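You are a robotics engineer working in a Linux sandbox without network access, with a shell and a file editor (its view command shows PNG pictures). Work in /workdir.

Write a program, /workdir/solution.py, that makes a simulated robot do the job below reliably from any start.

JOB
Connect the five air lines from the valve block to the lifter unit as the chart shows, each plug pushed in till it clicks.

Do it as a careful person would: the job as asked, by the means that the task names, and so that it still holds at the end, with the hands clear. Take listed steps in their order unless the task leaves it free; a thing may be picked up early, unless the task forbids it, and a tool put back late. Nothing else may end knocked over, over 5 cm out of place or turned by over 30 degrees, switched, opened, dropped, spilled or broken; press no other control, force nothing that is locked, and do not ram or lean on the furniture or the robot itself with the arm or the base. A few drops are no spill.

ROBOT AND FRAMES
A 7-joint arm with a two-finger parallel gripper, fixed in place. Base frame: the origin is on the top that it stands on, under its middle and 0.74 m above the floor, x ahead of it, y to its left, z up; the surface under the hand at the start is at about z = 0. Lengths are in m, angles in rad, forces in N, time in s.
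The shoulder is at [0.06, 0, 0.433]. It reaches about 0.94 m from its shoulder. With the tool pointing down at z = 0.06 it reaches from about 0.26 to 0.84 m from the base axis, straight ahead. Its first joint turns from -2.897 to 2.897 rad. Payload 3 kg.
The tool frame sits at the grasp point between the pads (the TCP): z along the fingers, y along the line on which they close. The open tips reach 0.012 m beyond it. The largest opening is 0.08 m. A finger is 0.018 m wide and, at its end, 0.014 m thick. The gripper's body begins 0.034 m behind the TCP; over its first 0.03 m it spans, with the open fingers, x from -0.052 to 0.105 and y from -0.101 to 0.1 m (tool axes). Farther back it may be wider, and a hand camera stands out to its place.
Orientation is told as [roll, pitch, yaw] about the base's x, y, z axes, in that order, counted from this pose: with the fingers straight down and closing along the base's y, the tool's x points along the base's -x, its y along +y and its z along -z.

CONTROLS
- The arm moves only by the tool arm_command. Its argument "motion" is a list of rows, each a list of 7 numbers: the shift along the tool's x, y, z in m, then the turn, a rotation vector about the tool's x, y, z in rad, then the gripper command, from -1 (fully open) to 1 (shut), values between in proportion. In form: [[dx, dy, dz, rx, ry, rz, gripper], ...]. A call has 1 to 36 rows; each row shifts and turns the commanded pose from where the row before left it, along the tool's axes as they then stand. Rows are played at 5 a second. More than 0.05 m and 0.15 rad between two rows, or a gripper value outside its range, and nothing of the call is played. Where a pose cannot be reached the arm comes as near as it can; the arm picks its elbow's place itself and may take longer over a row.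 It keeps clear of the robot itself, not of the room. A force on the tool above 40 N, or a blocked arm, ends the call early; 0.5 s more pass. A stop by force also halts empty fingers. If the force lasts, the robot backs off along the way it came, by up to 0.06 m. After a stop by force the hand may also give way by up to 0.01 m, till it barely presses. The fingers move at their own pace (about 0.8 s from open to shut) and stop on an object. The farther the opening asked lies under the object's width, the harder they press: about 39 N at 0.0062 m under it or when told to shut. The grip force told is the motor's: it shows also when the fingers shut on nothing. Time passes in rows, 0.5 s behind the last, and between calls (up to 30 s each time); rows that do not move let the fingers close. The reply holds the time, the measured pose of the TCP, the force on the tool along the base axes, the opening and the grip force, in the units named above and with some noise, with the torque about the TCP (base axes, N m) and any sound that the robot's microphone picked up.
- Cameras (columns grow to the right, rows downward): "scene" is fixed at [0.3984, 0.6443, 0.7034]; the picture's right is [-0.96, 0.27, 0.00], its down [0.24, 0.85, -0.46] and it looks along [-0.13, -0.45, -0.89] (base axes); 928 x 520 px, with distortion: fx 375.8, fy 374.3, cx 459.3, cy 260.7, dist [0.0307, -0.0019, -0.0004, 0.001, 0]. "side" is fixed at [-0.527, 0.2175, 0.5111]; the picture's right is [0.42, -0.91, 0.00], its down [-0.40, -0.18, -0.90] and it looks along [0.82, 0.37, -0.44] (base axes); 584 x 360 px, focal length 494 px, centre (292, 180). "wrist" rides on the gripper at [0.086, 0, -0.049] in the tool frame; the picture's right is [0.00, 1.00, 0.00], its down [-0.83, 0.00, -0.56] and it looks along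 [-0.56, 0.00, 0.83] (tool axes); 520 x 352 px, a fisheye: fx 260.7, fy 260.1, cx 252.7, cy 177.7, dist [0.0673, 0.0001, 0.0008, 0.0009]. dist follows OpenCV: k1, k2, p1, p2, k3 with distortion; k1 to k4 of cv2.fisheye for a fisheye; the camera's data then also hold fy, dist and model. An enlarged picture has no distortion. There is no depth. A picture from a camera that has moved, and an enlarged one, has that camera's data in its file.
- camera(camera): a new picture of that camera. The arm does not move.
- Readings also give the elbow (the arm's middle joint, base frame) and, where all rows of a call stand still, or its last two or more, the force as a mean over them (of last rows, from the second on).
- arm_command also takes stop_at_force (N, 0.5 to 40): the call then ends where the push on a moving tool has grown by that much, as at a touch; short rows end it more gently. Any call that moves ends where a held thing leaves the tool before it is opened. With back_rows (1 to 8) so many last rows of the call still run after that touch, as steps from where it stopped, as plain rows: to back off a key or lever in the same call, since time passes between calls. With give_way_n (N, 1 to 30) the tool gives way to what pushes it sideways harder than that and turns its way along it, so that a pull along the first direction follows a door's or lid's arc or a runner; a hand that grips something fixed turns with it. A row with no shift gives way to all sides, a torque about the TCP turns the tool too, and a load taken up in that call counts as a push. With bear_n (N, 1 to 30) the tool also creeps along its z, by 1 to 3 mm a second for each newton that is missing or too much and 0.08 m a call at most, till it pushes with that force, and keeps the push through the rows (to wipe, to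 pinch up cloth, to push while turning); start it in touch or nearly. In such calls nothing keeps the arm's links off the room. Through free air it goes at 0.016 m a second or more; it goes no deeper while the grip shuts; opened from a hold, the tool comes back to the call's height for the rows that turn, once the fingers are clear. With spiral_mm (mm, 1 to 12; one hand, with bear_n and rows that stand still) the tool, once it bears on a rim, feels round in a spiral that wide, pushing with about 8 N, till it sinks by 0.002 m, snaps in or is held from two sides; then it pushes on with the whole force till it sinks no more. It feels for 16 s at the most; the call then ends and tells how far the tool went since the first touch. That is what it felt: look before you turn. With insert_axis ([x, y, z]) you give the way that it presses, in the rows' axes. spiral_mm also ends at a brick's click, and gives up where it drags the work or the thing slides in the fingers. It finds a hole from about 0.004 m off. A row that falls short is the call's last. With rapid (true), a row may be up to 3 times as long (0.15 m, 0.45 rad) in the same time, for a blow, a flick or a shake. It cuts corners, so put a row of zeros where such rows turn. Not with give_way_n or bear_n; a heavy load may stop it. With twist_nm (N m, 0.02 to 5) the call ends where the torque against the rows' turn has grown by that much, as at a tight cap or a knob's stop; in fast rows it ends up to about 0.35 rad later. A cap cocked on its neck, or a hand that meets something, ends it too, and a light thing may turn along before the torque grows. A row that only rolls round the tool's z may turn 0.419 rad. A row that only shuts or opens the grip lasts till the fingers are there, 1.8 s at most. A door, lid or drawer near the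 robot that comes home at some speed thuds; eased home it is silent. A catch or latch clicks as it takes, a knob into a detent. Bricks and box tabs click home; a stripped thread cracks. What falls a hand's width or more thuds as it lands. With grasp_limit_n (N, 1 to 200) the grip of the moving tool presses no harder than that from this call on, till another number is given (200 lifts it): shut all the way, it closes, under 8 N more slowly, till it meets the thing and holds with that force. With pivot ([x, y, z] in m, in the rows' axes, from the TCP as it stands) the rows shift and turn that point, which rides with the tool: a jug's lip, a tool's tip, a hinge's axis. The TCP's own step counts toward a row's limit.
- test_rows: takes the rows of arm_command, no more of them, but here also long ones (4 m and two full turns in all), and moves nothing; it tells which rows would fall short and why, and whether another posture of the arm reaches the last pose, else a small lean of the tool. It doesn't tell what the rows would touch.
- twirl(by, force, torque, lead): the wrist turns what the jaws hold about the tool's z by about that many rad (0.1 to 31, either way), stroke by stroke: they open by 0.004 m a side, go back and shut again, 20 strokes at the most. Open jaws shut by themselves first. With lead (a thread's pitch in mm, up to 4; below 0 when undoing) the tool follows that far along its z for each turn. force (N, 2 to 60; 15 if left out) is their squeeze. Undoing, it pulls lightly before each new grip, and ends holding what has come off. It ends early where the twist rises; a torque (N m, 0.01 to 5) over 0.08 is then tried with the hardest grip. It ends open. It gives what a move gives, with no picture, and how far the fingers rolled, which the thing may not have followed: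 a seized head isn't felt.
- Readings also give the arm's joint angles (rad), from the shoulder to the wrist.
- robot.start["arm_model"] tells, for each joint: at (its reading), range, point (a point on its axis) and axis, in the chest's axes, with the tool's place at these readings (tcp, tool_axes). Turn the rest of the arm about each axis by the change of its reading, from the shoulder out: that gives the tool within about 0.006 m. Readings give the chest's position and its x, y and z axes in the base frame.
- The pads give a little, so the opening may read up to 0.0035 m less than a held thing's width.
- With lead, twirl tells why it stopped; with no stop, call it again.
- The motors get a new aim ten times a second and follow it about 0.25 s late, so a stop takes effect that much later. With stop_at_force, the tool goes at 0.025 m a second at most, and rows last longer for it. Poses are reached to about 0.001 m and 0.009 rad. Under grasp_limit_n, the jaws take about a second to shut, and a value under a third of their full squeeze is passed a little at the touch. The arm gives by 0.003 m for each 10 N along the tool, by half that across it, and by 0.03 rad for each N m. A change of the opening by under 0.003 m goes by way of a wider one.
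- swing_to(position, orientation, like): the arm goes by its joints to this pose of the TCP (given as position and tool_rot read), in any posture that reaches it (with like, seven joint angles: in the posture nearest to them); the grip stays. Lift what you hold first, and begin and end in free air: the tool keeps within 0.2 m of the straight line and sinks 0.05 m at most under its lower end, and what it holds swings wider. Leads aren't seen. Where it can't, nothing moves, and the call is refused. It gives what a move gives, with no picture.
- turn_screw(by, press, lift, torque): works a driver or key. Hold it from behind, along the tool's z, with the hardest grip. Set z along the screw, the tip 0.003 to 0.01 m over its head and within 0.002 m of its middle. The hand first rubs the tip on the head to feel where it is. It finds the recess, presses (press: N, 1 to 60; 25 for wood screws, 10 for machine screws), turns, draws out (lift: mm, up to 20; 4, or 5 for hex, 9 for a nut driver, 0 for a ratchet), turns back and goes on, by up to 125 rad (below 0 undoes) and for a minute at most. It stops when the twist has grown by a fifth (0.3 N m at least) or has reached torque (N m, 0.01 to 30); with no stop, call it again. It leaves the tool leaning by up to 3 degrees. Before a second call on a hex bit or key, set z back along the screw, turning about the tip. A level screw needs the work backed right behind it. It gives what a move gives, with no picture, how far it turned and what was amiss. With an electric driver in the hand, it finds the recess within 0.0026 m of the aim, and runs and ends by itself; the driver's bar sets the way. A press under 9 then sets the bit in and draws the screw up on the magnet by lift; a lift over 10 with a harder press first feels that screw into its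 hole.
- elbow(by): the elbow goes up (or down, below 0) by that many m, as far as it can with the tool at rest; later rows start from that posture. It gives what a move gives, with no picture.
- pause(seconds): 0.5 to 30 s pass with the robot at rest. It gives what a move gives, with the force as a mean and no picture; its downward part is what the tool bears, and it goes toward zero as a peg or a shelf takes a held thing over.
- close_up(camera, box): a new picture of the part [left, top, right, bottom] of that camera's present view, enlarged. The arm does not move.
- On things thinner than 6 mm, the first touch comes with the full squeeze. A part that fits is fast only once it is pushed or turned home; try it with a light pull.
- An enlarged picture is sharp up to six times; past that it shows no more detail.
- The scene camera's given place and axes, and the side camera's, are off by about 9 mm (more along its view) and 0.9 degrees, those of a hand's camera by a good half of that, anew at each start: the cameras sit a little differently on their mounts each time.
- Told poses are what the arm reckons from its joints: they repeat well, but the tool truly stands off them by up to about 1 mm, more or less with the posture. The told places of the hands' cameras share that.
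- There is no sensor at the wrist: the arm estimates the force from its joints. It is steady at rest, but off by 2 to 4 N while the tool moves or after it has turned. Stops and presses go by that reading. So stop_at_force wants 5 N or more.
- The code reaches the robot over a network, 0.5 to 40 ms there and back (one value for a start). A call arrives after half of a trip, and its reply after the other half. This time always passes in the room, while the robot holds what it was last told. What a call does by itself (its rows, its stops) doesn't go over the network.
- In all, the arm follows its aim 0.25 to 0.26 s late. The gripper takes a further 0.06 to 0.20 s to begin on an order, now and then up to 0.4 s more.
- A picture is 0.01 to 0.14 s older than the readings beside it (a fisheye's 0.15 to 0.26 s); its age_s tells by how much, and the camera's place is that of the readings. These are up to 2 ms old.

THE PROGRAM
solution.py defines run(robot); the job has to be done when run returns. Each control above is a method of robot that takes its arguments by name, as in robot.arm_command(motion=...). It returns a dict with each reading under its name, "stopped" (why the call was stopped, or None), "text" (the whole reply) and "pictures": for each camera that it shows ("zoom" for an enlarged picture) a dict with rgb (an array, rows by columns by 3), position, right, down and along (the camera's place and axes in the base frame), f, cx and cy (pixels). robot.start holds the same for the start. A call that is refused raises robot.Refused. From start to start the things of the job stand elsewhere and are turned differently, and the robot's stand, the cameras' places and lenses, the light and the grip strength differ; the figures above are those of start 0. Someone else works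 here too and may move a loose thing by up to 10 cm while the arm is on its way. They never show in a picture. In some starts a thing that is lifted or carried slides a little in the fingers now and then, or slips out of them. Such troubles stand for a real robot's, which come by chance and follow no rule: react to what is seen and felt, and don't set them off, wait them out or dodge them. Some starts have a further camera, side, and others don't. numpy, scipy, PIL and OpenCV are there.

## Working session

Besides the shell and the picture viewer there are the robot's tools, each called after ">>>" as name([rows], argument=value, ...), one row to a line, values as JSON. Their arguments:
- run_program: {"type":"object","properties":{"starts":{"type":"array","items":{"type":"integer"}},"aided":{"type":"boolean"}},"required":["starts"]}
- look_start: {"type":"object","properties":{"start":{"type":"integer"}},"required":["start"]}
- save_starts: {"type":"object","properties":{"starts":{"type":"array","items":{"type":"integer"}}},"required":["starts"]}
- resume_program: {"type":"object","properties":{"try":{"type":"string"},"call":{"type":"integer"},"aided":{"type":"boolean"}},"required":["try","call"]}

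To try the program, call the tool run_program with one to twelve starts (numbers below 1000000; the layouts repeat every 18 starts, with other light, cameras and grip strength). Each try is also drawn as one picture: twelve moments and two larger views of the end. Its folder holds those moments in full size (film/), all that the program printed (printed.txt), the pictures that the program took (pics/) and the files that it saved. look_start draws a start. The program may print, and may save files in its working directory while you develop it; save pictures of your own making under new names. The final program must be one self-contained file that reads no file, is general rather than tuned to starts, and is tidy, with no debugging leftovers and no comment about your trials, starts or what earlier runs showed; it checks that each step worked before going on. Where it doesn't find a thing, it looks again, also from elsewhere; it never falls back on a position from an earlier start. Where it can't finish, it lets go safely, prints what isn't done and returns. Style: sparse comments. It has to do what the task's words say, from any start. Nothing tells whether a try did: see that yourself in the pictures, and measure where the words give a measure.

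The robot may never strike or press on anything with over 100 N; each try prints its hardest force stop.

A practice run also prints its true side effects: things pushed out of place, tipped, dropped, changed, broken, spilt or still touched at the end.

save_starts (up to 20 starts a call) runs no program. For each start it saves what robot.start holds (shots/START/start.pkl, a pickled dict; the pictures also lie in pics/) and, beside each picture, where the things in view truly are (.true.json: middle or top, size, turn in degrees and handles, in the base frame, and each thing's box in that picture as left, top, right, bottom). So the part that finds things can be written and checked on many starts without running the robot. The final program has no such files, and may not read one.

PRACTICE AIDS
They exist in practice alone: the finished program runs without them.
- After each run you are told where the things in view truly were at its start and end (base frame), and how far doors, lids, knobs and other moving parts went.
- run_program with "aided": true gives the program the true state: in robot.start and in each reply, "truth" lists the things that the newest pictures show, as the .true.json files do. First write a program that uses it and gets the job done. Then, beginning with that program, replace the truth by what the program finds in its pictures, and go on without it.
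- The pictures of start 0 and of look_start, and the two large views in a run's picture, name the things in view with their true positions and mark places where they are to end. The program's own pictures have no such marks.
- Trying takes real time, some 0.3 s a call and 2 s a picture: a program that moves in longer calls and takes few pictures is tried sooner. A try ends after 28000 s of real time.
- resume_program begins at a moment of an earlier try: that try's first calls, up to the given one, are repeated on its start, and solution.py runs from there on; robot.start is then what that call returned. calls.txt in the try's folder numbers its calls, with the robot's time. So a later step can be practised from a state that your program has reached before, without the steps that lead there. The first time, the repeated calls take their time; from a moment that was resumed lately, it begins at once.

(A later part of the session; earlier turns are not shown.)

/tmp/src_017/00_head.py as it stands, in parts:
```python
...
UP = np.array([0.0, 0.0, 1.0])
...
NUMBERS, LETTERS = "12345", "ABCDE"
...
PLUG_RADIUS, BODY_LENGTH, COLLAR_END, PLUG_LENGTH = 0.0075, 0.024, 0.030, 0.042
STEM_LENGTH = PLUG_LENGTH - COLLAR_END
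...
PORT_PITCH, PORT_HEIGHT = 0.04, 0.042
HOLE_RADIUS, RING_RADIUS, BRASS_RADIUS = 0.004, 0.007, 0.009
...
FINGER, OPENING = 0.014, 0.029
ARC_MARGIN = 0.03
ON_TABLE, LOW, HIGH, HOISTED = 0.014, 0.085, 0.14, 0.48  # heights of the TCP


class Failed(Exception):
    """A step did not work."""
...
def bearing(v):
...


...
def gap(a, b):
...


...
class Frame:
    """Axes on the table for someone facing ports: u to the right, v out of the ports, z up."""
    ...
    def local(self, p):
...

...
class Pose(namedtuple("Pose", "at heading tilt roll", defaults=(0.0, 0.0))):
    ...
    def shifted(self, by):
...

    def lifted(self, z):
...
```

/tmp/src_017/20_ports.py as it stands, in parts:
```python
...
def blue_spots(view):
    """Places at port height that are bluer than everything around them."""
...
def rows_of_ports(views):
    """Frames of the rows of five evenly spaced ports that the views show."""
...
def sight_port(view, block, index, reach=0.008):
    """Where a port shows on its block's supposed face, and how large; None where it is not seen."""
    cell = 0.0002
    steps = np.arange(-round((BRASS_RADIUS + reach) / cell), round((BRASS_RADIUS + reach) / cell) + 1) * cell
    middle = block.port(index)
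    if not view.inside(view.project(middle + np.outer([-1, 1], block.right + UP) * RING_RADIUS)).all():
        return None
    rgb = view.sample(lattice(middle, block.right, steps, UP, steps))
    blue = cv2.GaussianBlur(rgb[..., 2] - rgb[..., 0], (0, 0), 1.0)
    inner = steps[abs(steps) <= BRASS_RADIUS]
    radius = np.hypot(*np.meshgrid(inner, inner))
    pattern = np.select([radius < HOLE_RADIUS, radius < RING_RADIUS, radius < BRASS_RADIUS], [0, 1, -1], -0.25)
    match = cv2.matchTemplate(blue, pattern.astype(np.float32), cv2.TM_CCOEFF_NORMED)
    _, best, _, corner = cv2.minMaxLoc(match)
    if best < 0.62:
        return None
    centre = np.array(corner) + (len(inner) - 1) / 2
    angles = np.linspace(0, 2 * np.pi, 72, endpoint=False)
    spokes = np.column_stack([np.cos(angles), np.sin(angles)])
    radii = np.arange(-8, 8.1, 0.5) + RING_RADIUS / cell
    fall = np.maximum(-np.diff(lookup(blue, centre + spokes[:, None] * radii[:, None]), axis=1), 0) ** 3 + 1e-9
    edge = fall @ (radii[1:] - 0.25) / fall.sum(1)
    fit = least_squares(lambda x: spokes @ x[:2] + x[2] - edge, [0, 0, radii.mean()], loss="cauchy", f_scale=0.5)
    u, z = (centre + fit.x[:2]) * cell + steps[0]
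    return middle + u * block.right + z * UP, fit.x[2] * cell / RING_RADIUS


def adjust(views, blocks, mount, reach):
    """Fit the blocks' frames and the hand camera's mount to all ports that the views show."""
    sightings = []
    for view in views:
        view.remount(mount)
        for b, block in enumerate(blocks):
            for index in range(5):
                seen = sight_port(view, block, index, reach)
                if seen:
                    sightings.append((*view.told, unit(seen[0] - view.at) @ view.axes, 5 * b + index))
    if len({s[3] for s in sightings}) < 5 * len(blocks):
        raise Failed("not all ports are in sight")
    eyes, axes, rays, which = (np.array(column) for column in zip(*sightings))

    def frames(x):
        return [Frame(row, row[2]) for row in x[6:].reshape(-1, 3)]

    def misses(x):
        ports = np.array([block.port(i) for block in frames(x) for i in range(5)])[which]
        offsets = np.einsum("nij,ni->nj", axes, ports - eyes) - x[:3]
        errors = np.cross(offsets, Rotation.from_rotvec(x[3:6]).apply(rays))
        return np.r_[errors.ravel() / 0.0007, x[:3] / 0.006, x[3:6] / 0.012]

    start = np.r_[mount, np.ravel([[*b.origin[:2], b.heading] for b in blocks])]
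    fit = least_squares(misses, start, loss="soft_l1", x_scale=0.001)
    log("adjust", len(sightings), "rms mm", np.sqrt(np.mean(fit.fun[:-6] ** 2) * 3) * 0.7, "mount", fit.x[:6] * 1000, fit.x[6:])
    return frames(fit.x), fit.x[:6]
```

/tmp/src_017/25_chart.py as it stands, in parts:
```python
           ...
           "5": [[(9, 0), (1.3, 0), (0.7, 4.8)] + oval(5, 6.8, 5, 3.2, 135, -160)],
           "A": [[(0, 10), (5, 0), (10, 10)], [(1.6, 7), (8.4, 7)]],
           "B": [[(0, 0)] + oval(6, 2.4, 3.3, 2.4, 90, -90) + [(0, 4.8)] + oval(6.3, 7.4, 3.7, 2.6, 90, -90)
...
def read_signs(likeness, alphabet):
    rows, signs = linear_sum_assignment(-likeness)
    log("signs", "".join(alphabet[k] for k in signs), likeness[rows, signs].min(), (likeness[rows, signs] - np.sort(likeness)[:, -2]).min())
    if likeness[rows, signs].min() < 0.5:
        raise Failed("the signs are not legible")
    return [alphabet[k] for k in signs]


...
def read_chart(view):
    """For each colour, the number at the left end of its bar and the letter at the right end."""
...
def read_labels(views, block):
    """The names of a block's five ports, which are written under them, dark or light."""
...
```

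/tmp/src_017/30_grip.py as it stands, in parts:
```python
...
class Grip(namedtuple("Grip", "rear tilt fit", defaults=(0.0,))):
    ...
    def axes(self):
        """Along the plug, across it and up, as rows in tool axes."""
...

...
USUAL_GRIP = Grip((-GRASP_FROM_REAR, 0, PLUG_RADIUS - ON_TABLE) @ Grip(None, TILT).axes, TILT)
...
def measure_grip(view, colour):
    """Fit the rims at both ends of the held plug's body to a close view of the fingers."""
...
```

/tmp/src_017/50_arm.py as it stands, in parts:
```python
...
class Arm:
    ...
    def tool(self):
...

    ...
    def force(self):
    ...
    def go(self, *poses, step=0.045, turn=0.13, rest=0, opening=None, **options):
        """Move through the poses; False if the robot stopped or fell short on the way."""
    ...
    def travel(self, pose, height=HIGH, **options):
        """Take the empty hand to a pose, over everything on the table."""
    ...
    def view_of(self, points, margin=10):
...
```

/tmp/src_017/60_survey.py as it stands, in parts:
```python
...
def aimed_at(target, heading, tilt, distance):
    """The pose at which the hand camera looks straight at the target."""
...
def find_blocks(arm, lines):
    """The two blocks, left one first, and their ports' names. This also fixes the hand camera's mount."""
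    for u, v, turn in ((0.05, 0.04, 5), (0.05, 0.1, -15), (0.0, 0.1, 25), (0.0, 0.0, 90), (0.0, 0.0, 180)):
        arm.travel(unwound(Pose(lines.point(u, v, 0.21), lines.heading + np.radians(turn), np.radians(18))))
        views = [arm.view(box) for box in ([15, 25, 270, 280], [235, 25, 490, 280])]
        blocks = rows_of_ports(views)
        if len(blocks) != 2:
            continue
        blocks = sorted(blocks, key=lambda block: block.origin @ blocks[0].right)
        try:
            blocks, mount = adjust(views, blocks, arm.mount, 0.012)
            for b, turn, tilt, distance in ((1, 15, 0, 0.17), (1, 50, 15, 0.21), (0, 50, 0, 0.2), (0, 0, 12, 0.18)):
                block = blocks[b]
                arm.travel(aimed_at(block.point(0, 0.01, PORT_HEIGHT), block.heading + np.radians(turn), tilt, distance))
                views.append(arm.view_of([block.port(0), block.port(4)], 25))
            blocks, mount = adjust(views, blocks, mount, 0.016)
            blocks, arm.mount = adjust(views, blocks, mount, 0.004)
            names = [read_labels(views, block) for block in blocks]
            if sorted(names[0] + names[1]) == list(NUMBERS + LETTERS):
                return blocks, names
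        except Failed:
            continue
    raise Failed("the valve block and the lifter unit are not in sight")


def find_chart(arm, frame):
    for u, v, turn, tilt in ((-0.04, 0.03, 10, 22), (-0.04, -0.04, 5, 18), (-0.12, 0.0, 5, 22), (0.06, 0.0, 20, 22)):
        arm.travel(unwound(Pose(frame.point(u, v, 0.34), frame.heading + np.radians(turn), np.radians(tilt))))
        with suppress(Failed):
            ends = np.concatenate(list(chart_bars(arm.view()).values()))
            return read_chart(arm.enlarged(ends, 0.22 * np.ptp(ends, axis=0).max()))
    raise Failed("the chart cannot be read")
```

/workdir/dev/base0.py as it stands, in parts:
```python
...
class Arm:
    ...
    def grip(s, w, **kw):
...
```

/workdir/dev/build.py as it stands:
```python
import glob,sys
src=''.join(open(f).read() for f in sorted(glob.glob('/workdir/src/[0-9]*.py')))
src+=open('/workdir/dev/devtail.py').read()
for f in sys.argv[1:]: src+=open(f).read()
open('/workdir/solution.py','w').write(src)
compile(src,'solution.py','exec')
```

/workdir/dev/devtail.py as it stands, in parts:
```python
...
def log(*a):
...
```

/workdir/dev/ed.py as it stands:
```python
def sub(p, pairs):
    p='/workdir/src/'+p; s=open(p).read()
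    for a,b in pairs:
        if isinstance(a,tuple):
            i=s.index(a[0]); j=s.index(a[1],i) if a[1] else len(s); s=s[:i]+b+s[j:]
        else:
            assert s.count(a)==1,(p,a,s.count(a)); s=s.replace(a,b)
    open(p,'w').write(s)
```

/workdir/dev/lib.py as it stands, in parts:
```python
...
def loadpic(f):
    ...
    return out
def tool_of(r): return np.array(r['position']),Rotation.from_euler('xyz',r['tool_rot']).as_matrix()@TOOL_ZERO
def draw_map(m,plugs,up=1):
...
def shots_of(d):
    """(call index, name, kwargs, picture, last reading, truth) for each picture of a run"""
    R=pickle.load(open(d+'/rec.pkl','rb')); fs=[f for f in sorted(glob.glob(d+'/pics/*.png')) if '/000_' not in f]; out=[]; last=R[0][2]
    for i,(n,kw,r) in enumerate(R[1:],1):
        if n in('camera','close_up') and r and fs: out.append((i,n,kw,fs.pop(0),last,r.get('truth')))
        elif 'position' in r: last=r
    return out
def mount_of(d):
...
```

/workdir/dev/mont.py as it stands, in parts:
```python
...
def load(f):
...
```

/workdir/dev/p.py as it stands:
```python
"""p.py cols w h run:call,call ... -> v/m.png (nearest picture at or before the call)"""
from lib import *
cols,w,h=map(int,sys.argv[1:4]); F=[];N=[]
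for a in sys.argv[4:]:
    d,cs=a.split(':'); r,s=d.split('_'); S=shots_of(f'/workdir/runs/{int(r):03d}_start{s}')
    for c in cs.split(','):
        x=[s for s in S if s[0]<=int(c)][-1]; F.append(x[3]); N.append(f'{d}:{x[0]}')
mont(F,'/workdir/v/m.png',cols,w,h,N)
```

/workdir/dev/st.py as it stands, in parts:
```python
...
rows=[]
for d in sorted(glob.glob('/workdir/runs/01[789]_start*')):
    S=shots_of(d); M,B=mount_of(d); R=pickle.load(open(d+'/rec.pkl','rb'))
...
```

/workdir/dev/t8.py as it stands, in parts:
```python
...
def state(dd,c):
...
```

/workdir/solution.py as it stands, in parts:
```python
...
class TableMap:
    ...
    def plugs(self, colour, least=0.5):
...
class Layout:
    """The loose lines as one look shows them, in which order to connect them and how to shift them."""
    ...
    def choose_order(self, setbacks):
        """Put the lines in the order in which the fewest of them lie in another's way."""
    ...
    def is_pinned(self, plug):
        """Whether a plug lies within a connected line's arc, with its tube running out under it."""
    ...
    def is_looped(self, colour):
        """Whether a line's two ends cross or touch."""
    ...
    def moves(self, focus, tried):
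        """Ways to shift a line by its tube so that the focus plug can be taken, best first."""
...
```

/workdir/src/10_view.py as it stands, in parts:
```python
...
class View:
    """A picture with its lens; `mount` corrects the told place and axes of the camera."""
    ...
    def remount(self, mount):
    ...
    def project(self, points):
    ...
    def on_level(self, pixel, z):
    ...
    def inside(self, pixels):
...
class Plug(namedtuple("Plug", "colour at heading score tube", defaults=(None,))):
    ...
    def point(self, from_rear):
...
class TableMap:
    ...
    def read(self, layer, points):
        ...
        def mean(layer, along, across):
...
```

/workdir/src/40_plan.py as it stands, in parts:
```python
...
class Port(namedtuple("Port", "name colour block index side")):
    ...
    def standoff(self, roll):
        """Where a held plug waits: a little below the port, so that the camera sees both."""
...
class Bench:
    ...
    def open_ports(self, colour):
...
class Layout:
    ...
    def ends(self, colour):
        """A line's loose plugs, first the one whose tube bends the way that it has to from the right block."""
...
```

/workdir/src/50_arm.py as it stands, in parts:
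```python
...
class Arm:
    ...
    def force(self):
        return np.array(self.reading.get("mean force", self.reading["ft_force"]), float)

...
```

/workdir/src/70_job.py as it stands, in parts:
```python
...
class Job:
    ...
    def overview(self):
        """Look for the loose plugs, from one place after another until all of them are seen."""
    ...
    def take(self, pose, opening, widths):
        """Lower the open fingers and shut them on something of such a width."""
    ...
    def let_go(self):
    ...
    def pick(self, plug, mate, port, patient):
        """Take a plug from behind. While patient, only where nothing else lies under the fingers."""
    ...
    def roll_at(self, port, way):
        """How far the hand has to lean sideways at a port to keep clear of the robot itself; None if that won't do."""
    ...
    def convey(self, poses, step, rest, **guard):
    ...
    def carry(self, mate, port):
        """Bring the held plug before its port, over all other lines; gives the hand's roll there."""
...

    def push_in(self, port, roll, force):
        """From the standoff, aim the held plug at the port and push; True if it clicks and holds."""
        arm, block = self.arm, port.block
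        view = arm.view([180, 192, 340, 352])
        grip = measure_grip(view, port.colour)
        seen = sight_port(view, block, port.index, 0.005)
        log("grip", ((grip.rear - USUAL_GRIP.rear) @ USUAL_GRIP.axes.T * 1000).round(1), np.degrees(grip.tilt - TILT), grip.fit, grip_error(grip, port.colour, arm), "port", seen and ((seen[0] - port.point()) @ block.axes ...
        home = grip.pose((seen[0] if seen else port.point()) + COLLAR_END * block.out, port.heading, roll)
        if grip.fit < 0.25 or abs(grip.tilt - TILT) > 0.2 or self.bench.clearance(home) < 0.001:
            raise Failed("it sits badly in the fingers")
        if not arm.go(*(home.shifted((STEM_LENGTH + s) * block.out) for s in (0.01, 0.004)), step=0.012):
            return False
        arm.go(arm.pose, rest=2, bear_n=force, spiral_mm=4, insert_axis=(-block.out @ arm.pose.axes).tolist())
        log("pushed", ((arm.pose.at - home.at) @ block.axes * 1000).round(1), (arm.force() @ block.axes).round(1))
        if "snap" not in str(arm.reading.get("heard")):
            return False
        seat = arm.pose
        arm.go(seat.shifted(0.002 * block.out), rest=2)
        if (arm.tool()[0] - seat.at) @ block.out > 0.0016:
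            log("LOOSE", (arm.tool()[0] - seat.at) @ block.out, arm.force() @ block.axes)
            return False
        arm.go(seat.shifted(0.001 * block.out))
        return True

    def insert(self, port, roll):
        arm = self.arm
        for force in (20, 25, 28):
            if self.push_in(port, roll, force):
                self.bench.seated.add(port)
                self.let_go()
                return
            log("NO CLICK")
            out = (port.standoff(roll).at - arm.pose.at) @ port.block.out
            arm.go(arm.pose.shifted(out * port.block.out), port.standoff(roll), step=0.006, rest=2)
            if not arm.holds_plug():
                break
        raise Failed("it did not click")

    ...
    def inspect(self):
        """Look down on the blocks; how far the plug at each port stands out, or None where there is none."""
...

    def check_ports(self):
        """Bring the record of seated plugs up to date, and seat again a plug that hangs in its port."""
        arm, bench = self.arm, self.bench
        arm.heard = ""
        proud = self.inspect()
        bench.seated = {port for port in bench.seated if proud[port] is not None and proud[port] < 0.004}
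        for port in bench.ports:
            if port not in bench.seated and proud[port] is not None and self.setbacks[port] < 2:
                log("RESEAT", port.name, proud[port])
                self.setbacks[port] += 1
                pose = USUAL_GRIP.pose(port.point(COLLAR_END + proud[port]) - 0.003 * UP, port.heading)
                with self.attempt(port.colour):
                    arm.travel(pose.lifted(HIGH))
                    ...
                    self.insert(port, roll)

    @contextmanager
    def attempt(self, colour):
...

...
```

```bash
cd /workdir/dev && cat > /tmp/e.py <<'EOF'
import sys; sys.path.insert(0,'/workdir/dev')
from ed import sub
sub('70_job.py',[(('    def check_ports(self):','    @contextmanager'),
'''    def reseat(self, port, proud):
        """Draw out a plug that hangs in its port and insert it anew, unless a light pull shows that it is fast."""
        arm, out = self.arm, port.block.out
        pose = USUAL_GRIP.pose(port.point(COLLAR_END + proud) - 0.002 * UP, port.heading)
        arm.travel(pose.lifted(HIGH))
        self.take(pose._replace(roll=self.roll_at(port, lambda *_: ()) or 0.0), 0.025, (0.0115, 0.0155))
        seat = arm.pose
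        for k in range(1, 7):
            arm.go(seat.shifted(0.0005 * k * out), rest=2)
            log("pull", k, (arm.tool()[0] - seat.at) @ out * 1000, arm.force() @ port.block.axes)
        if (arm.tool()[0] - seat.at) @ out > 0.002:
            self.convey([seat.shifted(0.02 * out), port.standoff(seat.roll)], 0.006, 2)
            self.insert(port, seat.roll)
        else:
            arm.go(seat)
            self.bench.seated.add(port)
            self.let_go()

    def check_ports(self):
        """Bring the record of seated plugs up to date."""
        bench, proud = self.bench, self.inspect()
        self.arm.heard = ""
        bench.seated = {port for port in bench.seated if proud[port] is not None and proud[port] < 0.004}
        for port in bench.ports:
            if port not in bench.seated and proud[port] is not None and self.setbacks[port] < 2:
                log("RESEAT", port.name, proud[port])
                self.setbacks[port] += 1
                with self.attempt(port.colour):
                    self.reseat(port, proud[port])

''')])
EOF
python /tmp/e.py; cat > x7.py <<'EOF'

def _ca(self):
    arm, bench = self.arm, self.bench
    L = self.overview(); c = L.order[0]; port = bench.open_ports(c)[-1]; e = L.ends(c)
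    self.pick(e[0], e[1], port, False); roll = self.carry(e[1], port)
    view = arm.view([180, 192, 340, 352]); grip = measure_grip(view, c)
    home = grip.pose(port.point() + COLLAR_END * port.block.out, port.heading, roll)
    arm.go(home.shifted(0.016 * port.block.out), step=0.012)
    for s in (8, 6, 5, 4, 3):
        arm.go(home.shifted(s / 1000 * port.block.out), step=0.002, rest=2); log("in", s, (arm.tool()[0] - home.at) @ port.block.out * 1000, arm.force() @ port.block.axes)
    self.let_go(); self.check_ports(); log("SEATED", len(bench.seated))
    bench.seated.clear(); self.check_ports(); log("SEATED", len(bench.seated)); self.inspect()
Job.connect_all = _ca
EOF
cd ..; python dev/build.py dev/x7.py; grep "port None" runs/01[789]*/log.txt | cut -c6-40 | tr '\n' ' '
```

```text
018_start31/log.txt:[32 48s] grip [ 018_start31/log.txt:[67 104s] grip  018_start31/log.txt:[104 180s] grip 018_start31/log.txt:[123 210s] grip 018_start31/log.txt:[144 248s] grip 018_start31/log.txt:[163 278s] grip 018_start31/log.txt:[199 336s] grip 018_start31/log.txt:[218 366s] grip 018_start31/log.txt:[239 406s] grip 018_start31/log.txt:[258 436s] grip 
```

>>> run_program(starts=[3,15], aided=true)

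```text
start 3: the program ran to its end; ended at 106 s after 81 calls; force stops 0; side effects: none; picture: runs/020_start3/film.png
truly, at the start (base frame, m): red air line middle [0.544, 0.328, 0.003]; red plug middle [0.587, 0.216, 0.008], turned -173.0 degrees; red plug middle [0.527, 0.209, 0.008], turned -173.0 degrees; blue air line middle [0.329, 0.388, 0.003]; blue plug middle [0.364, 0.274, 0.008], turned -177.0 degrees; blue plug middle [0.305, 0.271, 0.008], turned -177.0 degrees; yellow air line middle [0.773, 0.301, 0.003]; yellow plug middle [0.829, 0.195, 0.008], turned -166.0 degrees; yellow plug middle [0.771, 0.181, 0.008], turned -166.0 degrees; black air line middle [0.456, 0.373, 0.003]; black plug middle [0.48, 0.255, 0.008], turned 177.0 degrees; black plug middle [0.42, 0.258, 0.008], turned 177.0 degrees; green air line middle [0.65, 0.302, 0.003]; green plug middle [0.693, 0.19, 0.008], turned -174.0 degrees; green plug middle [0.633, 0.183, 0.008], turned -174.0 degrees; air line chart middle [0.448, -0.134, 0.133], turned 175.0 degrees
truly, at the end (base frame, m): red air line middle [0.38, 0.244, 0.016]; red plug middle [0.475, 0.327, 0.007], turned -82.0 degrees; red plug middle [0.455, 0.119, 0.041], turned 179.0 degrees; blue air line middle [0.329, 0.388, 0.003]; blue plug middle [0.363, 0.274, 0.007], turned -177.0 degrees; blue plug middle [0.305, 0.271, 0.008], turned -177.0 degrees; yellow air line middle [0.773, 0.301, 0.003]; yellow plug middle [0.829, 0.195, 0.008], turned -166.0 degrees; yellow plug middle [0.771, 0.181, 0.008], turned -166.0 degrees; black air line middle [0.457, 0.373, 0.003]; black plug middle [0.482, 0.255, 0.007], turned 177.0 degrees; black plug middle [0.42, 0.258, 0.008], turned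 177.0 degrees; green air line middle [0.65, 0.302, 0.003]; green plug middle [0.693, 0.19, 0.008], turned -174.0 degrees; green plug middle [0.633, 0.183, 0.008], turned -174.0 degrees; air line chart middle [0.448, -0.134, 0.133], turned 175.0 degrees
Not connected: red, blue, yellow, black, green.

start 15: the program ran to its end; ended at 107 s after 81 calls; force stops 0; side effects: none; picture: runs/020_start15/film.png
truly, at the start (base frame, m): red air line middle [0.459, 0.356, 0.003]; red plug middle [0.52, 0.253, 0.008], turned -164.0 degrees; red plug middle [0.463, 0.236, 0.008], turned -164.0 degrees; blue air line middle [0.322, 0.45, 0.003]; blue plug middle [0.386, 0.348, 0.008], turned -162.0 degrees; blue plug middle [0.329, 0.33, 0.008], turned -162.0 degrees; yellow air line middle [0.735, 0.326, 0.003]; yellow plug middle [0.768, 0.211, 0.008], turned -179.0 degrees; yellow plug middle [0.709, 0.209, 0.008], turned -179.0 degrees; black air line middle [0.379, 0.328, 0.003]; black plug middle [0.42, 0.216, 0.008], turned -174.0 degrees; black plug middle [0.361, 0.21, 0.008], turned -174.0 degrees; green air line middle [0.661, 0.399, 0.003]; green plug middle [0.692, 0.283, 0.008], turned -180.0 degrees; green plug middle [0.632, 0.283, 0.008], turned -180.0 degrees
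truly, at the end (base frame, m): red air line middle [0.418, 0.314, 0.031]; red plug middle [0.563, 0.391, 0.007], turned 102.0 degrees; red plug middle [0.405, 0.172, 0.042], turned 180.0 degrees; blue air line middle [0.322, 0.45, 0.003]; blue plug middle [0.386, 0.348, 0.008], turned -162.0 degrees; blue plug middle [0.329, 0.33, 0.008], turned -162.0 degrees; yellow air line middle [0.735, 0.326, 0.003]; yellow plug middle [0.768, 0.211, 0.008], turned -179.0 degrees; yellow plug middle [0.709, 0.209, 0.008], turned -179.0 degrees; black air line middle [0.379, 0.328, 0.003]; black plug middle [0.42, 0.216, 0.008], turned -174.0 degrees; black plug middle [0.361, 0.21, 0.008], turned -174.0 degrees; green air line middle [0.661, 0.399, 0.003]; green plug middle [0.692, 0.283, 0.008], turned -180.0 degrees; green plug middle [0.632, 0.283, 0.008], turned -180.0 degrees; air line chart middle [0.435, -0.057, 0.133], turned 173.0 degrees
Not connected: red, blue, yellow, black, green.
```

```bash
cd /workdir; for s in 3 15; do grep -h "\] in \|pull\|SEAT\|seat B\|> \|FAIL\|took" runs/020_start$s/log.txt | cut -c1-130; done
```

```text
[27 31s] took 0.0133 -0.1937 2.86 -0.386
[34 48s] in 8 7.951 [ 1.369  5.83  -0.48 ]
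[35 49s] in 6 6.151 [2.248 6.121 0.5  ]
[36 50s] in 5 5.851 [ 0.588  6.73  -0.58 ]
[37 51s] in 4 5.651 [1.668 8.65  0.13 ]
[38 52s] in 3 4.751 [ 1.068  9.39  -0.53 ]
[44 60s]   seat B red 5.5 0.9168
[44 60s] RESEAT B 0.0055
[49 67s] took 0.0133 -0.8 0.15 -0.372
[50 68s] pull 1 -1.609 [3.74  0.551 0.76 ]
[51 69s] pull 2 -1.609 [ 2.13  -1.749  0.68 ]
[52 70s] pull 3 -1.609 [ 4.321 -2.969  0.54 ]
[53 71s] pull 4 -1.509 [ 2.681 -5.099  0.69 ]
[54 72s] pull 5 -1.509 [ 2.691 -5.159  0.72 ]
[55 74s] pull 6 -1.509 [ 2.811 -5.299  0.79 ]
[58 77s] SEATED 1
[62 82s]   seat B red 6 0.9013
[62 82s] RESEAT B 0.006
[67 89s] took 0.0133 -0.2 1.18 -0.379
[68 90s] pull 1 -0.9094 [ 4.85  -0.129  0.04 ]
[69 91s] pull 2 -0.9094 [ 4.88  -0.169  0.   ]
[70 92s] pull 3 -0.9094 [ 3.501 -2.409  1.38 ]
[71 93s] pull 4 -0.9094 [ 3.551 -2.219  1.37 ]
[72 94s] pull 5 -0.8095 [ 5.711 -3.529  2.72 ]
[73 95s] pull 6 -0.7094 [ 4.271 -5.369  3.01 ]
[76 99s] SEATED 1
[80 104s]   seat B red 6 0.9192
[27 32s] took 0.0132 0.4063 0.79 -0.333
[34 49s] in 8 10.53 [ 1.029  8.269 -1.53 ]
[35 50s] in 6 10.43 [ 3.094 13.347 -2.92 ]
[36 51s] in 5 10.43 [ 1.835 14.498 -3.69 ]
[37 52s] in 4 5.328 [ 7.126  5.812 -2.38 ]
[38 53s] in 3 4.628 [ 7.268  7.522 -3.24 ]
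[44 61s]   seat B red 6.5 0.9728
[44 61s] RESEAT B 0.0065
[49 68s] took 0.0135 0.5 0.19 -0.387
[50 69s] pull 1 -1.205 [-0.23  0.15  0.09]
[51 70s] pull 2 -1.205 [ 1.778 -1.802  0.61 ]
[52 71s] pull 3 -1.205 [ 1.818 -1.892  0.56 ]
[53 72s] pull 4 -0.8051 [ 1.546 -4.192  0.95 ]
[54 74s] pull 5 -0.8051 [ 1.786 -4.152  0.96 ]
[55 75s] pull 6 -0.1052 [ 1.886 -3.902  1.41 ]
[58 78s] SEATED 1
[62 83s]   seat B red 8 0.9491
[62 83s] RESEAT B 0.008
[67 90s] took 0.0135 0 0.79 -0.398
[68 91s] pull 1 -1.505 [ 4.009 -1.344  2.57 ]
[69 92s] pull 2 -1.405 [ 2.137 -2.942  2.58 ]
[70 93s] pull 3 -1.405 [ 2.137 -2.992  2.54 ]
[71 94s] pull 4 -0.6053 [ 3.687 -3.124  2.13 ]
[72 95s] pull 5 1.695 [3.4   0.276 1.85 ]
[73 96s] pull 6 1.695 [2.772 1.907 1.93 ]
[76 100s] SEATED 1
[80 104s]   seat B red 9 1.012
```

```bash
cd /workdir/dev && cat > /tmp/e.py <<'EOF'
import sys; sys.path.insert(0,'/workdir/dev')
from ed import sub
sub('70_job.py',[(('    def reseat(self','    def check_ports'),
'''    def reseat(self, port, proud):
        """Push home a plug that hangs in its port."""
        pose = USUAL_GRIP.pose(port.point(COLLAR_END + proud) - 0.002 * UP, port.heading)
        self.arm.travel(pose.lifted(HIGH))
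        self.take(pose._replace(roll=self.roll_at(port, lambda *_: ()) or 0.0), 0.025, (0.0115, 0.0155))
        if any(self.press(port, force) for force in PUSHES):
            self.bench.seated.add(port)
        self.let_go()

'''),
(('        if not arm.go(*(home.shifted((STEM_LENGTH + s)','    def insert(self'),
'''        approach = (home.shifted((STEM_LENGTH + s) * block.out) for s in (0.01, 0.004))
        return arm.go(*approach, step=0.012)

    def press(self, port, force):
        """Push the held plug into the port; True if it clicks and withstands a light pull."""
        arm, out = self.arm, port.block.out
        arm.go(arm.pose, rest=2, bear_n=force, spiral_mm=4, insert_axis=(-out @ arm.pose.axes).tolist())
        log("pushed", (port.block.local(arm.pose.at) * 1000).round(1), (arm.force() @ port.block.axes).round(1))
        if "snap" not in str(arm.reading.get("heard")):
            return False
        seat = arm.pose
        arm.go(seat.shifted(0.002 * out), rest=2)
        given = (arm.tool()[0] - seat.at) @ out
        log("given", given * 1000)
        arm.go(seat.shifted(0.001 * out))
        return given < 0.0016

'''),
('''    def push_in(self, port, roll, force):
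        """From the standoff, aim the held plug at the port and push; True if it clicks and holds."""''',
'''    def line_up(self, port, roll):
        """From the standoff, bring the held plug's tip just before the port; True if it gets there."""'''),
('''        for force in (20, 25, 28):
            if self.push_in(port, roll, force):''','''        for force in PUSHES:
            if self.line_up(port, roll) and self.press(port, force):'''),
])
sub('00_head.py',[('ARC_MARGIN = 0.03\n','ARC_MARGIN = 0.03\nPUSHES = (20, 25, 28)\n')])
sub('20_ports.py',[('block.right + UP) * RING_RADIUS','block.right + UP) * HOLE_RADIUS')])
EOF
python /tmp/e.py; cat > pt.py <<'EOF'
from lib import *
for dd in ('018_start31','015_start13'):
    d='/workdir/runs/'+dd; S=shots_of(d); M,B=mount_of(d); print(M*1000)
    for x in S:
        if x[2].get('box',[0])[0]==180 and x[2]['box'][2]==340:
            v=View(loadpic(x[3]),M,tool_of(x[4])); b,i=min(((b,i) for b in B for i in range(5)),key=lambda q:gap(q[0].port(q[1]),x[4]['position']))
            s=sight_port(v,b,i,0.005); print(s and ((s[0]-b.port(i))@b.axes*1000).round(1)[::2],end='')
    print()
g=[]
for d in sorted(glob.glob('/workdir/runs/01[789]*')):
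    R=pickle.load(open(d+'/rec.pkl','rb')); M,B=mount_of(d)
    g+=[(np.subtract(b[2]['position'],a[2]['position'])@B[0].out*1000,np.array(b[2].get('mean force',b[2]['ft_force']))@B[0].out) for a,b in zip(R,R[1:]) if 'snap' in str(a[2].get('heard'))]
print(np.percentile(g,[0,5,50,95,100],axis=0).T)
EOF
python pt.py; sed -i 's/bench.seated.clear(); self.check_ports(); log("SEATED", len(bench.seated)); self.inspect()/bench.seated.clear(); self.check_ports(); log("SEATED", len(bench.seated))/' x7.py; cd ..; python dev/build.py dev/x7.py
```

```text
[ 1.747 -2.481 18.17   3.518  8.387 -3.919]
NoneNoneNoneNoneNoneNoneNoneNoneNoneNone
[-4.408  1.903 10.44  13.096 -3.331 -2.19 ]
[-0.1  0.2][0.1 0.2][-0.   0.5][ 0. -0.][-0.2  0. ][-0.1  0.1][0.3 0.1][0.2 0.2][-0.1 -0.1][0.2 0.1]
[[ -0.071   0.      0.      0.1     0.141]
 [-14.32   -6.78   -3.418  -0.05    3.45 ]]
```

>>> run_program(starts=[3], aided=true)

```text
start 3: the program ran to its end; ended at 144 s after 70 calls; force stops 0; side effects: none; picture: runs/021_start3/film.png
truly, at the start (base frame, m): red air line middle [0.544, 0.328, 0.003]; red plug middle [0.587, 0.216, 0.008], turned -173.0 degrees; red plug middle [0.527, 0.209, 0.008], turned -173.0 degrees; blue air line middle [0.329, 0.388, 0.003]; blue plug middle [0.364, 0.274, 0.008], turned -177.0 degrees; blue plug middle [0.305, 0.271, 0.008], turned -177.0 degrees; yellow air line middle [0.773, 0.301, 0.003]; yellow plug middle [0.829, 0.195, 0.008], turned -166.0 degrees; yellow plug middle [0.771, 0.181, 0.008], turned -166.0 degrees; black air line middle [0.456, 0.373, 0.003]; black plug middle [0.48, 0.255, 0.008], turned 177.0 degrees; black plug middle [0.42, 0.258, 0.008], turned 177.0 degrees; green air line middle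 [0.65, 0.302, 0.003]; green plug middle [0.693, 0.19, 0.008], turned -174.0 degrees; green plug middle [0.633, 0.183, 0.008], turned -174.0 degrees; air line chart middle [0.448, -0.134, 0.133], turned 175.0 degrees
truly, at the end (base frame, m): red air line middle [0.401, 0.253, 0.013]; red plug middle [0.515, 0.328, 0.007], turned -79.0 degrees; red plug middle [0.455, 0.114, 0.042], turned -180.0 degrees; blue air line middle [0.329, 0.388, 0.003]; blue plug middle [0.365, 0.274, 0.008], turned -177.0 degrees; blue plug middle [0.305, 0.271, 0.008], turned -177.0 degrees; yellow air line middle [0.773, 0.301, 0.003]; yellow plug middle [0.829, 0.195, 0.008], turned -166.0 degrees; yellow plug middle [0.771, 0.181, 0.008], turned -166.0 degrees; black air line middle [0.456, 0.373, 0.003]; black plug middle [0.48, 0.255, 0.008], turned 177.0 degrees; black plug middle [0.42, 0.258, 0.008], turned 177.0 degrees; green air line middle [0.65, 0.302, 0.003]; green plug middle [0.693, 0.19, 0.008], turned -174.0 degrees; green plug middle [0.633, 0.183, 0.008], turned -174.0 degrees; air line chart middle [0.448, -0.134, 0.133], turned 175.0 degrees
Not connected: red, blue, yellow, black, green.
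```

```bash
cd /workdir; for s in 3; do grep -h "pushed\|given\|SEAT\|seat B\|> \|FAIL\|took" runs/021_start$s/log.txt | cut -c1-160; done
```

```text
[27 32s] took 0.0133 0.3063 1.94 -0.368
[44 60s]   seat B red 7.5 0.9531
[44 60s] RESEAT B 0.0075
[49 67s] took 0.0133 -1.2 0.12 -0.354
[50 84s]    > the tool went since the first touch: [-0.0017, -0.0032, 0.0034]
[50 84s] pushed [-37.4  25.   48.9] [ 0.2  7.9 -1.4]
[51 91s]    > the tool went since the first touch: [0.0004, -0.0041, -0.0022] | heard: snap | stopped in row 3: it sank and bears again, or is held from two sid
[51 91s] pushed [-37.7  21.   46.6] [-1.6 10.1 -1.4]
[52 92s] given 0
[55 95s] SEATED 1
[59 100s]   seat B red 0 0.8866
[59 100s] RESEAT B 0
[64 107s] took 0.0133 -0.1 -0.39 -0.367
[65 123s]    > the tool went since the first touch: [0.0, -0.0004, 0.0004] | stopped in row 3: it sank and bears again, or is held from two sides
[65 123s] pushed [-38.7  20.   46.8] [-0.2  9.7 -0.5]
[66 129s]    > the tool went since the first touch: [0.0, 0.0, -0.0005] | stopped in row 3: it sank and bears again, or is held from two sides
[66 129s] pushed [-38.6  20.   46.4] [ 1.   9.4 -0.3]
[67 139s]    > the tool went since the first touch: [-0.0002, -0.0003, 0.0008] | stopped in row 3: it sank and bears again, or is held from two sides
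[67 139s] pushed [-38.2  19.6  47.4] [-0.1 11.3 -0.7]
[69 142s] SEATED 0
```

```bash
cd /workdir/dev && cat > ms.py <<'EOF'
from lib import *
import lib
D=sorted(glob.glob('/workdir/runs/01[789]*')); Ms=np.array([mount_of(d)[0] for d in D]); sd=Ms.std(0); print(sd*1000, abs(Ms).max(0)*1000)
rng=np.random.default_rng(1); n=bad=0
for d in D:
    S=shots_of(d); M,B=mount_of(d)
    k=[i for i,x in enumerate(S) if x[2].get('box')==[15,25,270,280]]
    if len(k)>1: print('repeat',d)
    S6=S[k[-1]:k[-1]+6]
    for rep in range(3):
        E=rng.normal(0,1.7*np.array([.004,.004,.007,.008,.008,.008])); V=[]
        for x in S6:
            v=View(loadpic(x[3]),M); ax=v.axes@Rotation.from_rotvec(-E[3:]).as_matrix()
            V.append(View(dict(v.picture,position=v.at-ax@E[:3],right=ax[:,0],down=ax[:,1],along=ax[:,2]),tool=tool_of(x[4])))
        n+=1; b=rows_of_ports(V[:2])
        if len(b)!=2: bad+=1; print(d[14:],'rows',len(b),(E*1000).round()); continue
        b=sorted(b,key=lambda q:q.origin@b[0].right)
        try:
            b,m=adjust(V[:2],b,np.zeros(6),0.012); b,m=adjust(V,b,m,0.016); b,m=adjust(V,b,m,0.004)
            e=max(gap(p.origin,q.origin) for p,q in zip(b,B))*1000
            if e>0.8: bad+=1; print(d[14:],'err',round(e,1),(E*1000).round(),((m-E)*1000).round())
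        except Failed: bad+=1; print(d[14:],'failed',(E*1000).round())
print(n,bad)
EOF
python ms.py; cat > ch.py <<'EOF'
from lib import *
import lib
A=[]; old=lib.read_signs
def rs(l,a):
    o=old(l,a); A.append((a,l[np.argsort(o)])); return o
lib.read_signs=rs
for d in sorted(glob.glob('/workdir/runs/01[789]*')):
    S=shots_of(d); M,B=mount_of(d); k=[i for i,x in enumerate(S) if x[1]=='camera']
    if len(k)>1: print('repeat',d)
    read_chart(View(loadpic(S[k[-1]+1][3]),M))
for a in (NUMBERS,LETTERS): L=np.array([l for b,l in A if a==b]); print(L.mean(0).round(2), np.diag(L.min(0)))
cv2.imwrite('../v/m.png',cv2.resize(cv2.imread(S[k[-1]+1][3]),(500,500)))
EOF
python ch.py
```

```text
[3.271 3.348 6.977 4.28  4.964 5.236] [ 6.159  7.198 18.17  12.914  9.754 12.106]
017_start20 err 14.3 [-18. -13.  -2.  -6.   3.   3.] [15.  1.  1.  2. -6.  8.]
017_start24 rows 1 [ -1.  -3.   9.   3. -22. -16.]
018_start25 rows 1 [  7. -18.   0. -22.  15.   2.]
018_start26 rows 0 [  4.  -7.  22.  27. -14.   5.]
018_start27 rows 1 [ -8.  -5.   4.   5.  -5. -27.]
018_start34 err 1.5 [ -9.  -2. -10.  14.   2.  11.] [ 1.  0.  0.  0. -1.  2.]
018_start39 rows 1 [  3.  11. -27.   4. -15.   8.]
019_start1 rows 1 [ -4.   9. -16. -16.   7.  14.]
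019_start16 rows 1 [ -3.  14. -19.   8.  13.   5.]
019_start16 err 52.5 [  8.  -7. -27.  10. -16.  -4.] [-11.  43.  38.  47. -22.  20.]
019_start9 err 1.9 [  2.   0. -16.  30. -19. -15.] [-1.  1.  1.  0.  1.  0.]
84 11
[[ 0.73  0.11  0.38  0.32 -0.06]
 [ 0.39  0.88  0.4  -0.23 -0.03]
 [ 0.33  0.47  0.87  0.1   0.35]
 [ 0.45 -0.12  0.17  0.73  0.04]
 [ 0.09  0.06  0.47  0.    0.86]] [0.639 0.849 0.831 0.687 0.82 ]
[[ 0.61 -0.03  0.11 -0.06 -0.17]
 [-0.08  0.74  0.51  0.53  0.36]
 [-0.15  0.39  0.81  0.49  0.13]
 [-0.23  0.61  0.56  0.72  0.22]
 [-0.05  0.26  0.25  0.05  0.75]] [0.57  0.694 0.78  0.649 0.692]
```

View /workdir/v/m.png

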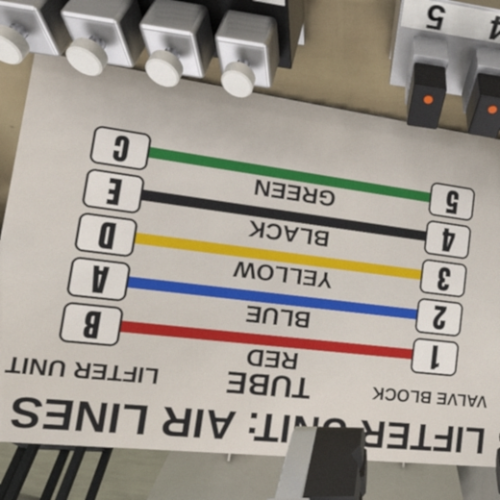

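```bash
cd /workdir/dev && cat > ms2.py <<'EOF'
from lib import *
for dd,E in [('017_start24',[-1,-3,9,3,-22,-16]),('018_start25',[7,-18,0,-22,15,2]),('018_start26',[4,-7,22,27,-14,5]),('018_start27',[-8,-5,4,5,-5,-27]),('018_start39',[3,11,-27,4,-15,8]),('019_start1',[-4,9,-16,-16,7,14]),('019_start16',[-3,14,-19,8,13,5])]:
    d='/workdir/runs/'+dd; E=np.array(E)/1000; S=shots_of(d); M,B=mount_of(d)
    k=[i for i,x in enumerate(S) if x[2].get('box')==[15,25,270,280]]; V=[];V0=[]
    for x in S[k[-1]:k[-1]+2]:
        v=View(loadpic(x[3]),M); ax=v.axes@Rotation.from_rotvec(-E[3:]).as_matrix(); V0.append(v)
        V.append(View(dict(v.picture,position=v.at-ax@E[:3],right=ax[:,0],down=ax[:,1],along=ax[:,2]),tool=tool_of(x[4])))
    P=[p for v in V for p in blue_spots(v)]; out=[]
    for b in B:
        j=max((0,1),key=lambda j:V0[j].inside(V0[j].project([b.port(i) for i in range(5)])).sum())
        Q=[V[j].on_level(V0[j].project(b.port(i)),PORT_HEIGHT) for i in range(5)]
        row=Frame((Q[0]+Q[4])/2,bearing(Q[4]-Q[0])-np.pi/2)
        out+=[round(gap(Q[0],Q[4])/0.16,2),[round(min(gap(q,p) for p in P)*1000) for q in Q],''.join(str(int(any(sight_port(v,row,i) for v in V))) for i in range(5))]
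    print(dd,*out)
EOF
python ms2.py; python p.py 2 500 500 17_24:5,6
```

```text
017_start24 1.09 [4, 1, 2, 2, 0] 11111 1.02 [0, 0, 0, 3, 2] 11111
018_start25 1.03 [6, 0, 2, 2, 1] 11111 1.08 [2, 1, 1, 1, 4] 11111
018_start26 1.15 [6, 7, 7, 5, 5] 00000 1.13 [3, 5, 5, 7, 7] 00000
018_start27 1.08 [6, 5, 3, 2, 2] 11111 1.01 [1, 2, 2, 2, 3] 11111
018_start39 0.87 [3, 2, 0, 1, 1] 01110 0.86 [2, 2, 1, 1, 2] 01110
019_start1 0.87 [1, 1, 1, 1, 0] 01110 0.91 [1, 2, 1, 1, 2] 11111
019_start16 0.87 [4, 3, 1, 3, 1] 01110 0.9 [1, 2, 1, 2, 2] 11111
```

View /workdir/v/m.png

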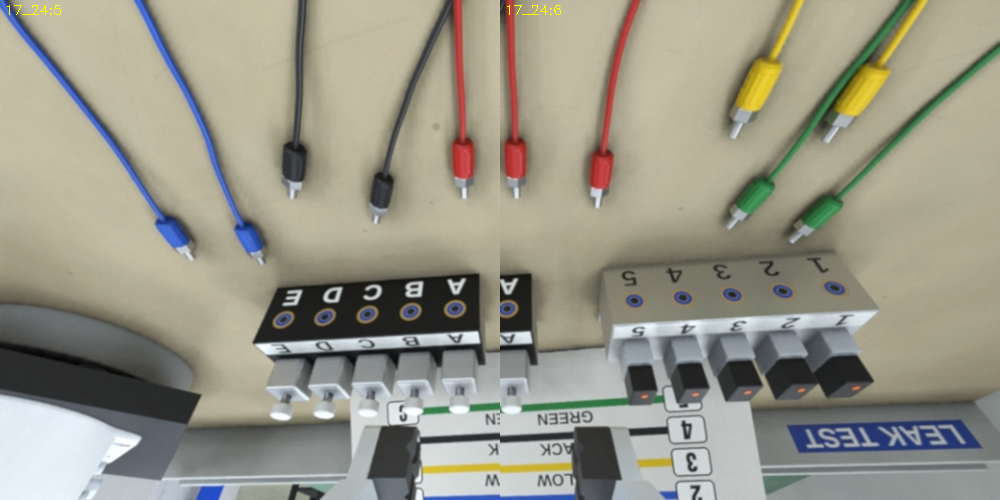

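```bash
cd /workdir/dev && cat > /tmp/e.py <<'EOF'
import sys; sys.path.insert(0,'/workdir/dev')
from ed import sub
sub('20_ports.py',[('''    if len({s[3] for s in sightings}) < 5 * len(blocks):''','''    if len({s[3] for s in sightings}) < 5 * len(blocks) or len(sightings) < 3.5 * len(views):'''),
('''    return frames(fit.x), fit.x[:6]
''','''    if np.percentile(abs(fit.fun[:-6]), 90) * 0.0007 > reach / 5:
        raise Failed("the views of the ports do not agree")
    return frames(fit.x), fit.x[:6]


def rough_blocks(views):
    """Both blocks, left one first, and a first guess at the hand camera's mount."""
    for depth in (0, 0.014, -0.014, 0.028, -0.028):
        mount = np.array([0, 0, depth, 0, 0, 0])
        for view in views:
            view.remount(mount)
        rows = rows_of_ports(views)
        if len(rows) == 2:
            return adjust(views, sorted(rows, key=lambda row: row.origin @ rows[0].right), mount, 0.012)
    raise Failed("the two rows of ports are not in sight")
''')])
sub('60_survey.py',[(('        blocks = rows_of_ports(views)','    raise Failed("the valve block and'),
'''        with suppress(Failed):
            blocks, mount = rough_blocks(views)
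            for b, swing, tilt, distance in ((1, 15, 0, 0.17), (1, 50, 15, 0.21), (0, 50, 0, 0.2), (0, 0, 12, 0.18)):
                block = blocks[b]
                arm.travel(aimed_at(block.point(0, 0.01, PORT_HEIGHT), block.heading + np.radians(swing), tilt, distance))
                views.append(arm.view_of([block.port(0), block.port(4)], 25))
                blocks, mount = adjust(views, blocks, mount, 0.018)
            blocks, mount = adjust(views, blocks, mount, 0.012)
            blocks, arm.mount = adjust(views, blocks, mount, 0.004)
            names = [read_labels(views, block) for block in blocks]
            if sorted(names[0] + names[1]) == list(NUMBERS + LETTERS):
                return blocks, names
''')])
sub('25_chart.py',[('[(0, 10), (5, 0), (10, 10)], [(1.6, 7), (8.4, 7)]','[(0, 10), (3.8, 0), (6.2, 0), (10, 10)], [(1, 7.5), (9, 7.5)]'),('.min() < 0.5:','.min() < 0.45:')])
EOF
python /tmp/e.py; python - <<'EOF'
s=open('ms.py').read()
a=s.index("        n+=1; b=rows"); b=s.index("            e=max(")
s=s[:a]+'''        n+=1
        try:
            b,m=rough_blocks(V[:2])
            for j in range(3,7): b,m=adjust(V[:j],b,m,0.018)
            b,m=adjust(V,b,m,0.012); b,m=adjust(V,b,m,0.004)
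            if rep==0 and [''.join(read_labels(V,q)) for q in b]!=[NUMBERS,LETTERS]: print('LABELS',d)
'''+s[b:]
s=s.replace("except Failed: bad+=1; print(d[14:],'failed',","except Failed as w: bad+=1; print(d[14:],w,j,")
open('ms.py','w').write(s)
EOF
time python ms.py; python ch.py | tail -5
```

```text
[3.271 3.348 6.977 4.28  4.964 5.236] [ 6.159  7.198 18.17  12.914  9.754 12.106]
017_start20 not all ports are in sight 5 [-18. -13.  -2.  -6.   3.   3.]
84 1
[[ 0.83 -0.03  0.11 -0.06 -0.17]
 [ 0.1   0.74  0.51  0.53  0.36]
 [ 0.11  0.39  0.81  0.49  0.13]
 [ 0.07  0.61  0.56  0.72  0.22]
 [-0.03  0.26  0.25  0.05  0.75]] [0.804 0.694 0.78  0.649 0.692]
real	2m24.389s
user	2m22.701s
sys	0m3.308s
```

```bash
cd /workdir/dev && cat > fz.py <<'EOF'
from t8 import *
import traceback
n=0;t0=time.time();tm=0
for dd,cs in (('19_1',[64,88,164,188,209]),('19_2',[38,68,107,163,197]),('19_9',[39,69,114,192,249,306]),('19_12',[53,90]),('18_35',[236]),('19_4',[206,254])):
    for c in cs:
        try:
            L=state(dd,c); t=time.time()
            for p in L.ends(L.order[0])+L.plugs[-1:]: L.moves(p,[]); n+=1
            tm=max(tm,(time.time()-t)/3)
            for k in (1,2,5):
                L.loose={c:[p._replace(tube=p.tube[:k]) for p in v[:1+k%2]] for c,v in L.loose.items()}; L.plugs=sum(L.loose.values(),[]); L.choose_order(Counter()); L.moves(L.plugs[0],[]); L.is_pinned(L.plugs[0]); L.is_looped(L.order[0])
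        except Exception: print(dd,c,traceback.format_exc()[-400:])
L.table.masks={c:m*0 for c,m in L.table.masks.items()}; E=Layout(L.bench,L.table,0.5); E.choose_order(Counter()); print(E.order,E.plugs)
print(n,tm,time.time()-t0)
EOF
python fz.py; cat > final.py <<'EOF'
import glob,re,ast
src=''.join(open(f).read() for f in sorted(glob.glob('/workdir/src/[0-9]*.py')))
src=''.join(l for l in src.splitlines(True) if not re.match(r'\s*(for .*: )?log\(',l))
assert not re.search(r'(?<![.\w])log\(',src)
open('/workdir/solution.py','w').write(src); T=ast.parse(src)
names=re.findall(r'\w+',src)
defs={n.name for n in ast.walk(T) if isinstance(n,(ast.FunctionDef,ast.ClassDef))}|{n.id for n in ast.walk(T) if isinstance(n,ast.Name) and isinstance(n.ctx,ast.Store)}|{a.name for n in ast.walk(T) if isinstance(n,ast.ImportFrom) for a in n.names}
print('once:',[d for d in defs if names.count(d)==1])
for f in (n for n in ast.walk(T) if isinstance(n,ast.FunctionDef)):
    st={n.id for n in ast.walk(f) if isinstance(n,ast.Name) and isinstance(n.ctx,ast.Store)}|{a.arg for a in f.args.args}; ld={n.id for n in ast.walk(f) if isinstance(n,ast.Name) and isinstance(n.ctx,ast.Load)}
    if st-ld-{'_','self'}: print(f.name,st-ld-{'_','self'})
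L=src.splitlines(); print(len(L),'lines; long:',[(i+1,len(l)) for i,l in enumerate(L) if len(l)>120])
EOF
python final.py
```

```text
() []
56 1.8051931063334148 80.97992324829102
once: ['on_level', 'BLOCK_DEPTH', 'run']
1522 lines; long: [(376, 121), (594, 122), (635, 123), (839, 122), (909, 128), (975, 123), (987, 123), (999, 138), (1000, 122), (1020, 124), (1197, 122), (1234, 121), (1433, 121)]
```

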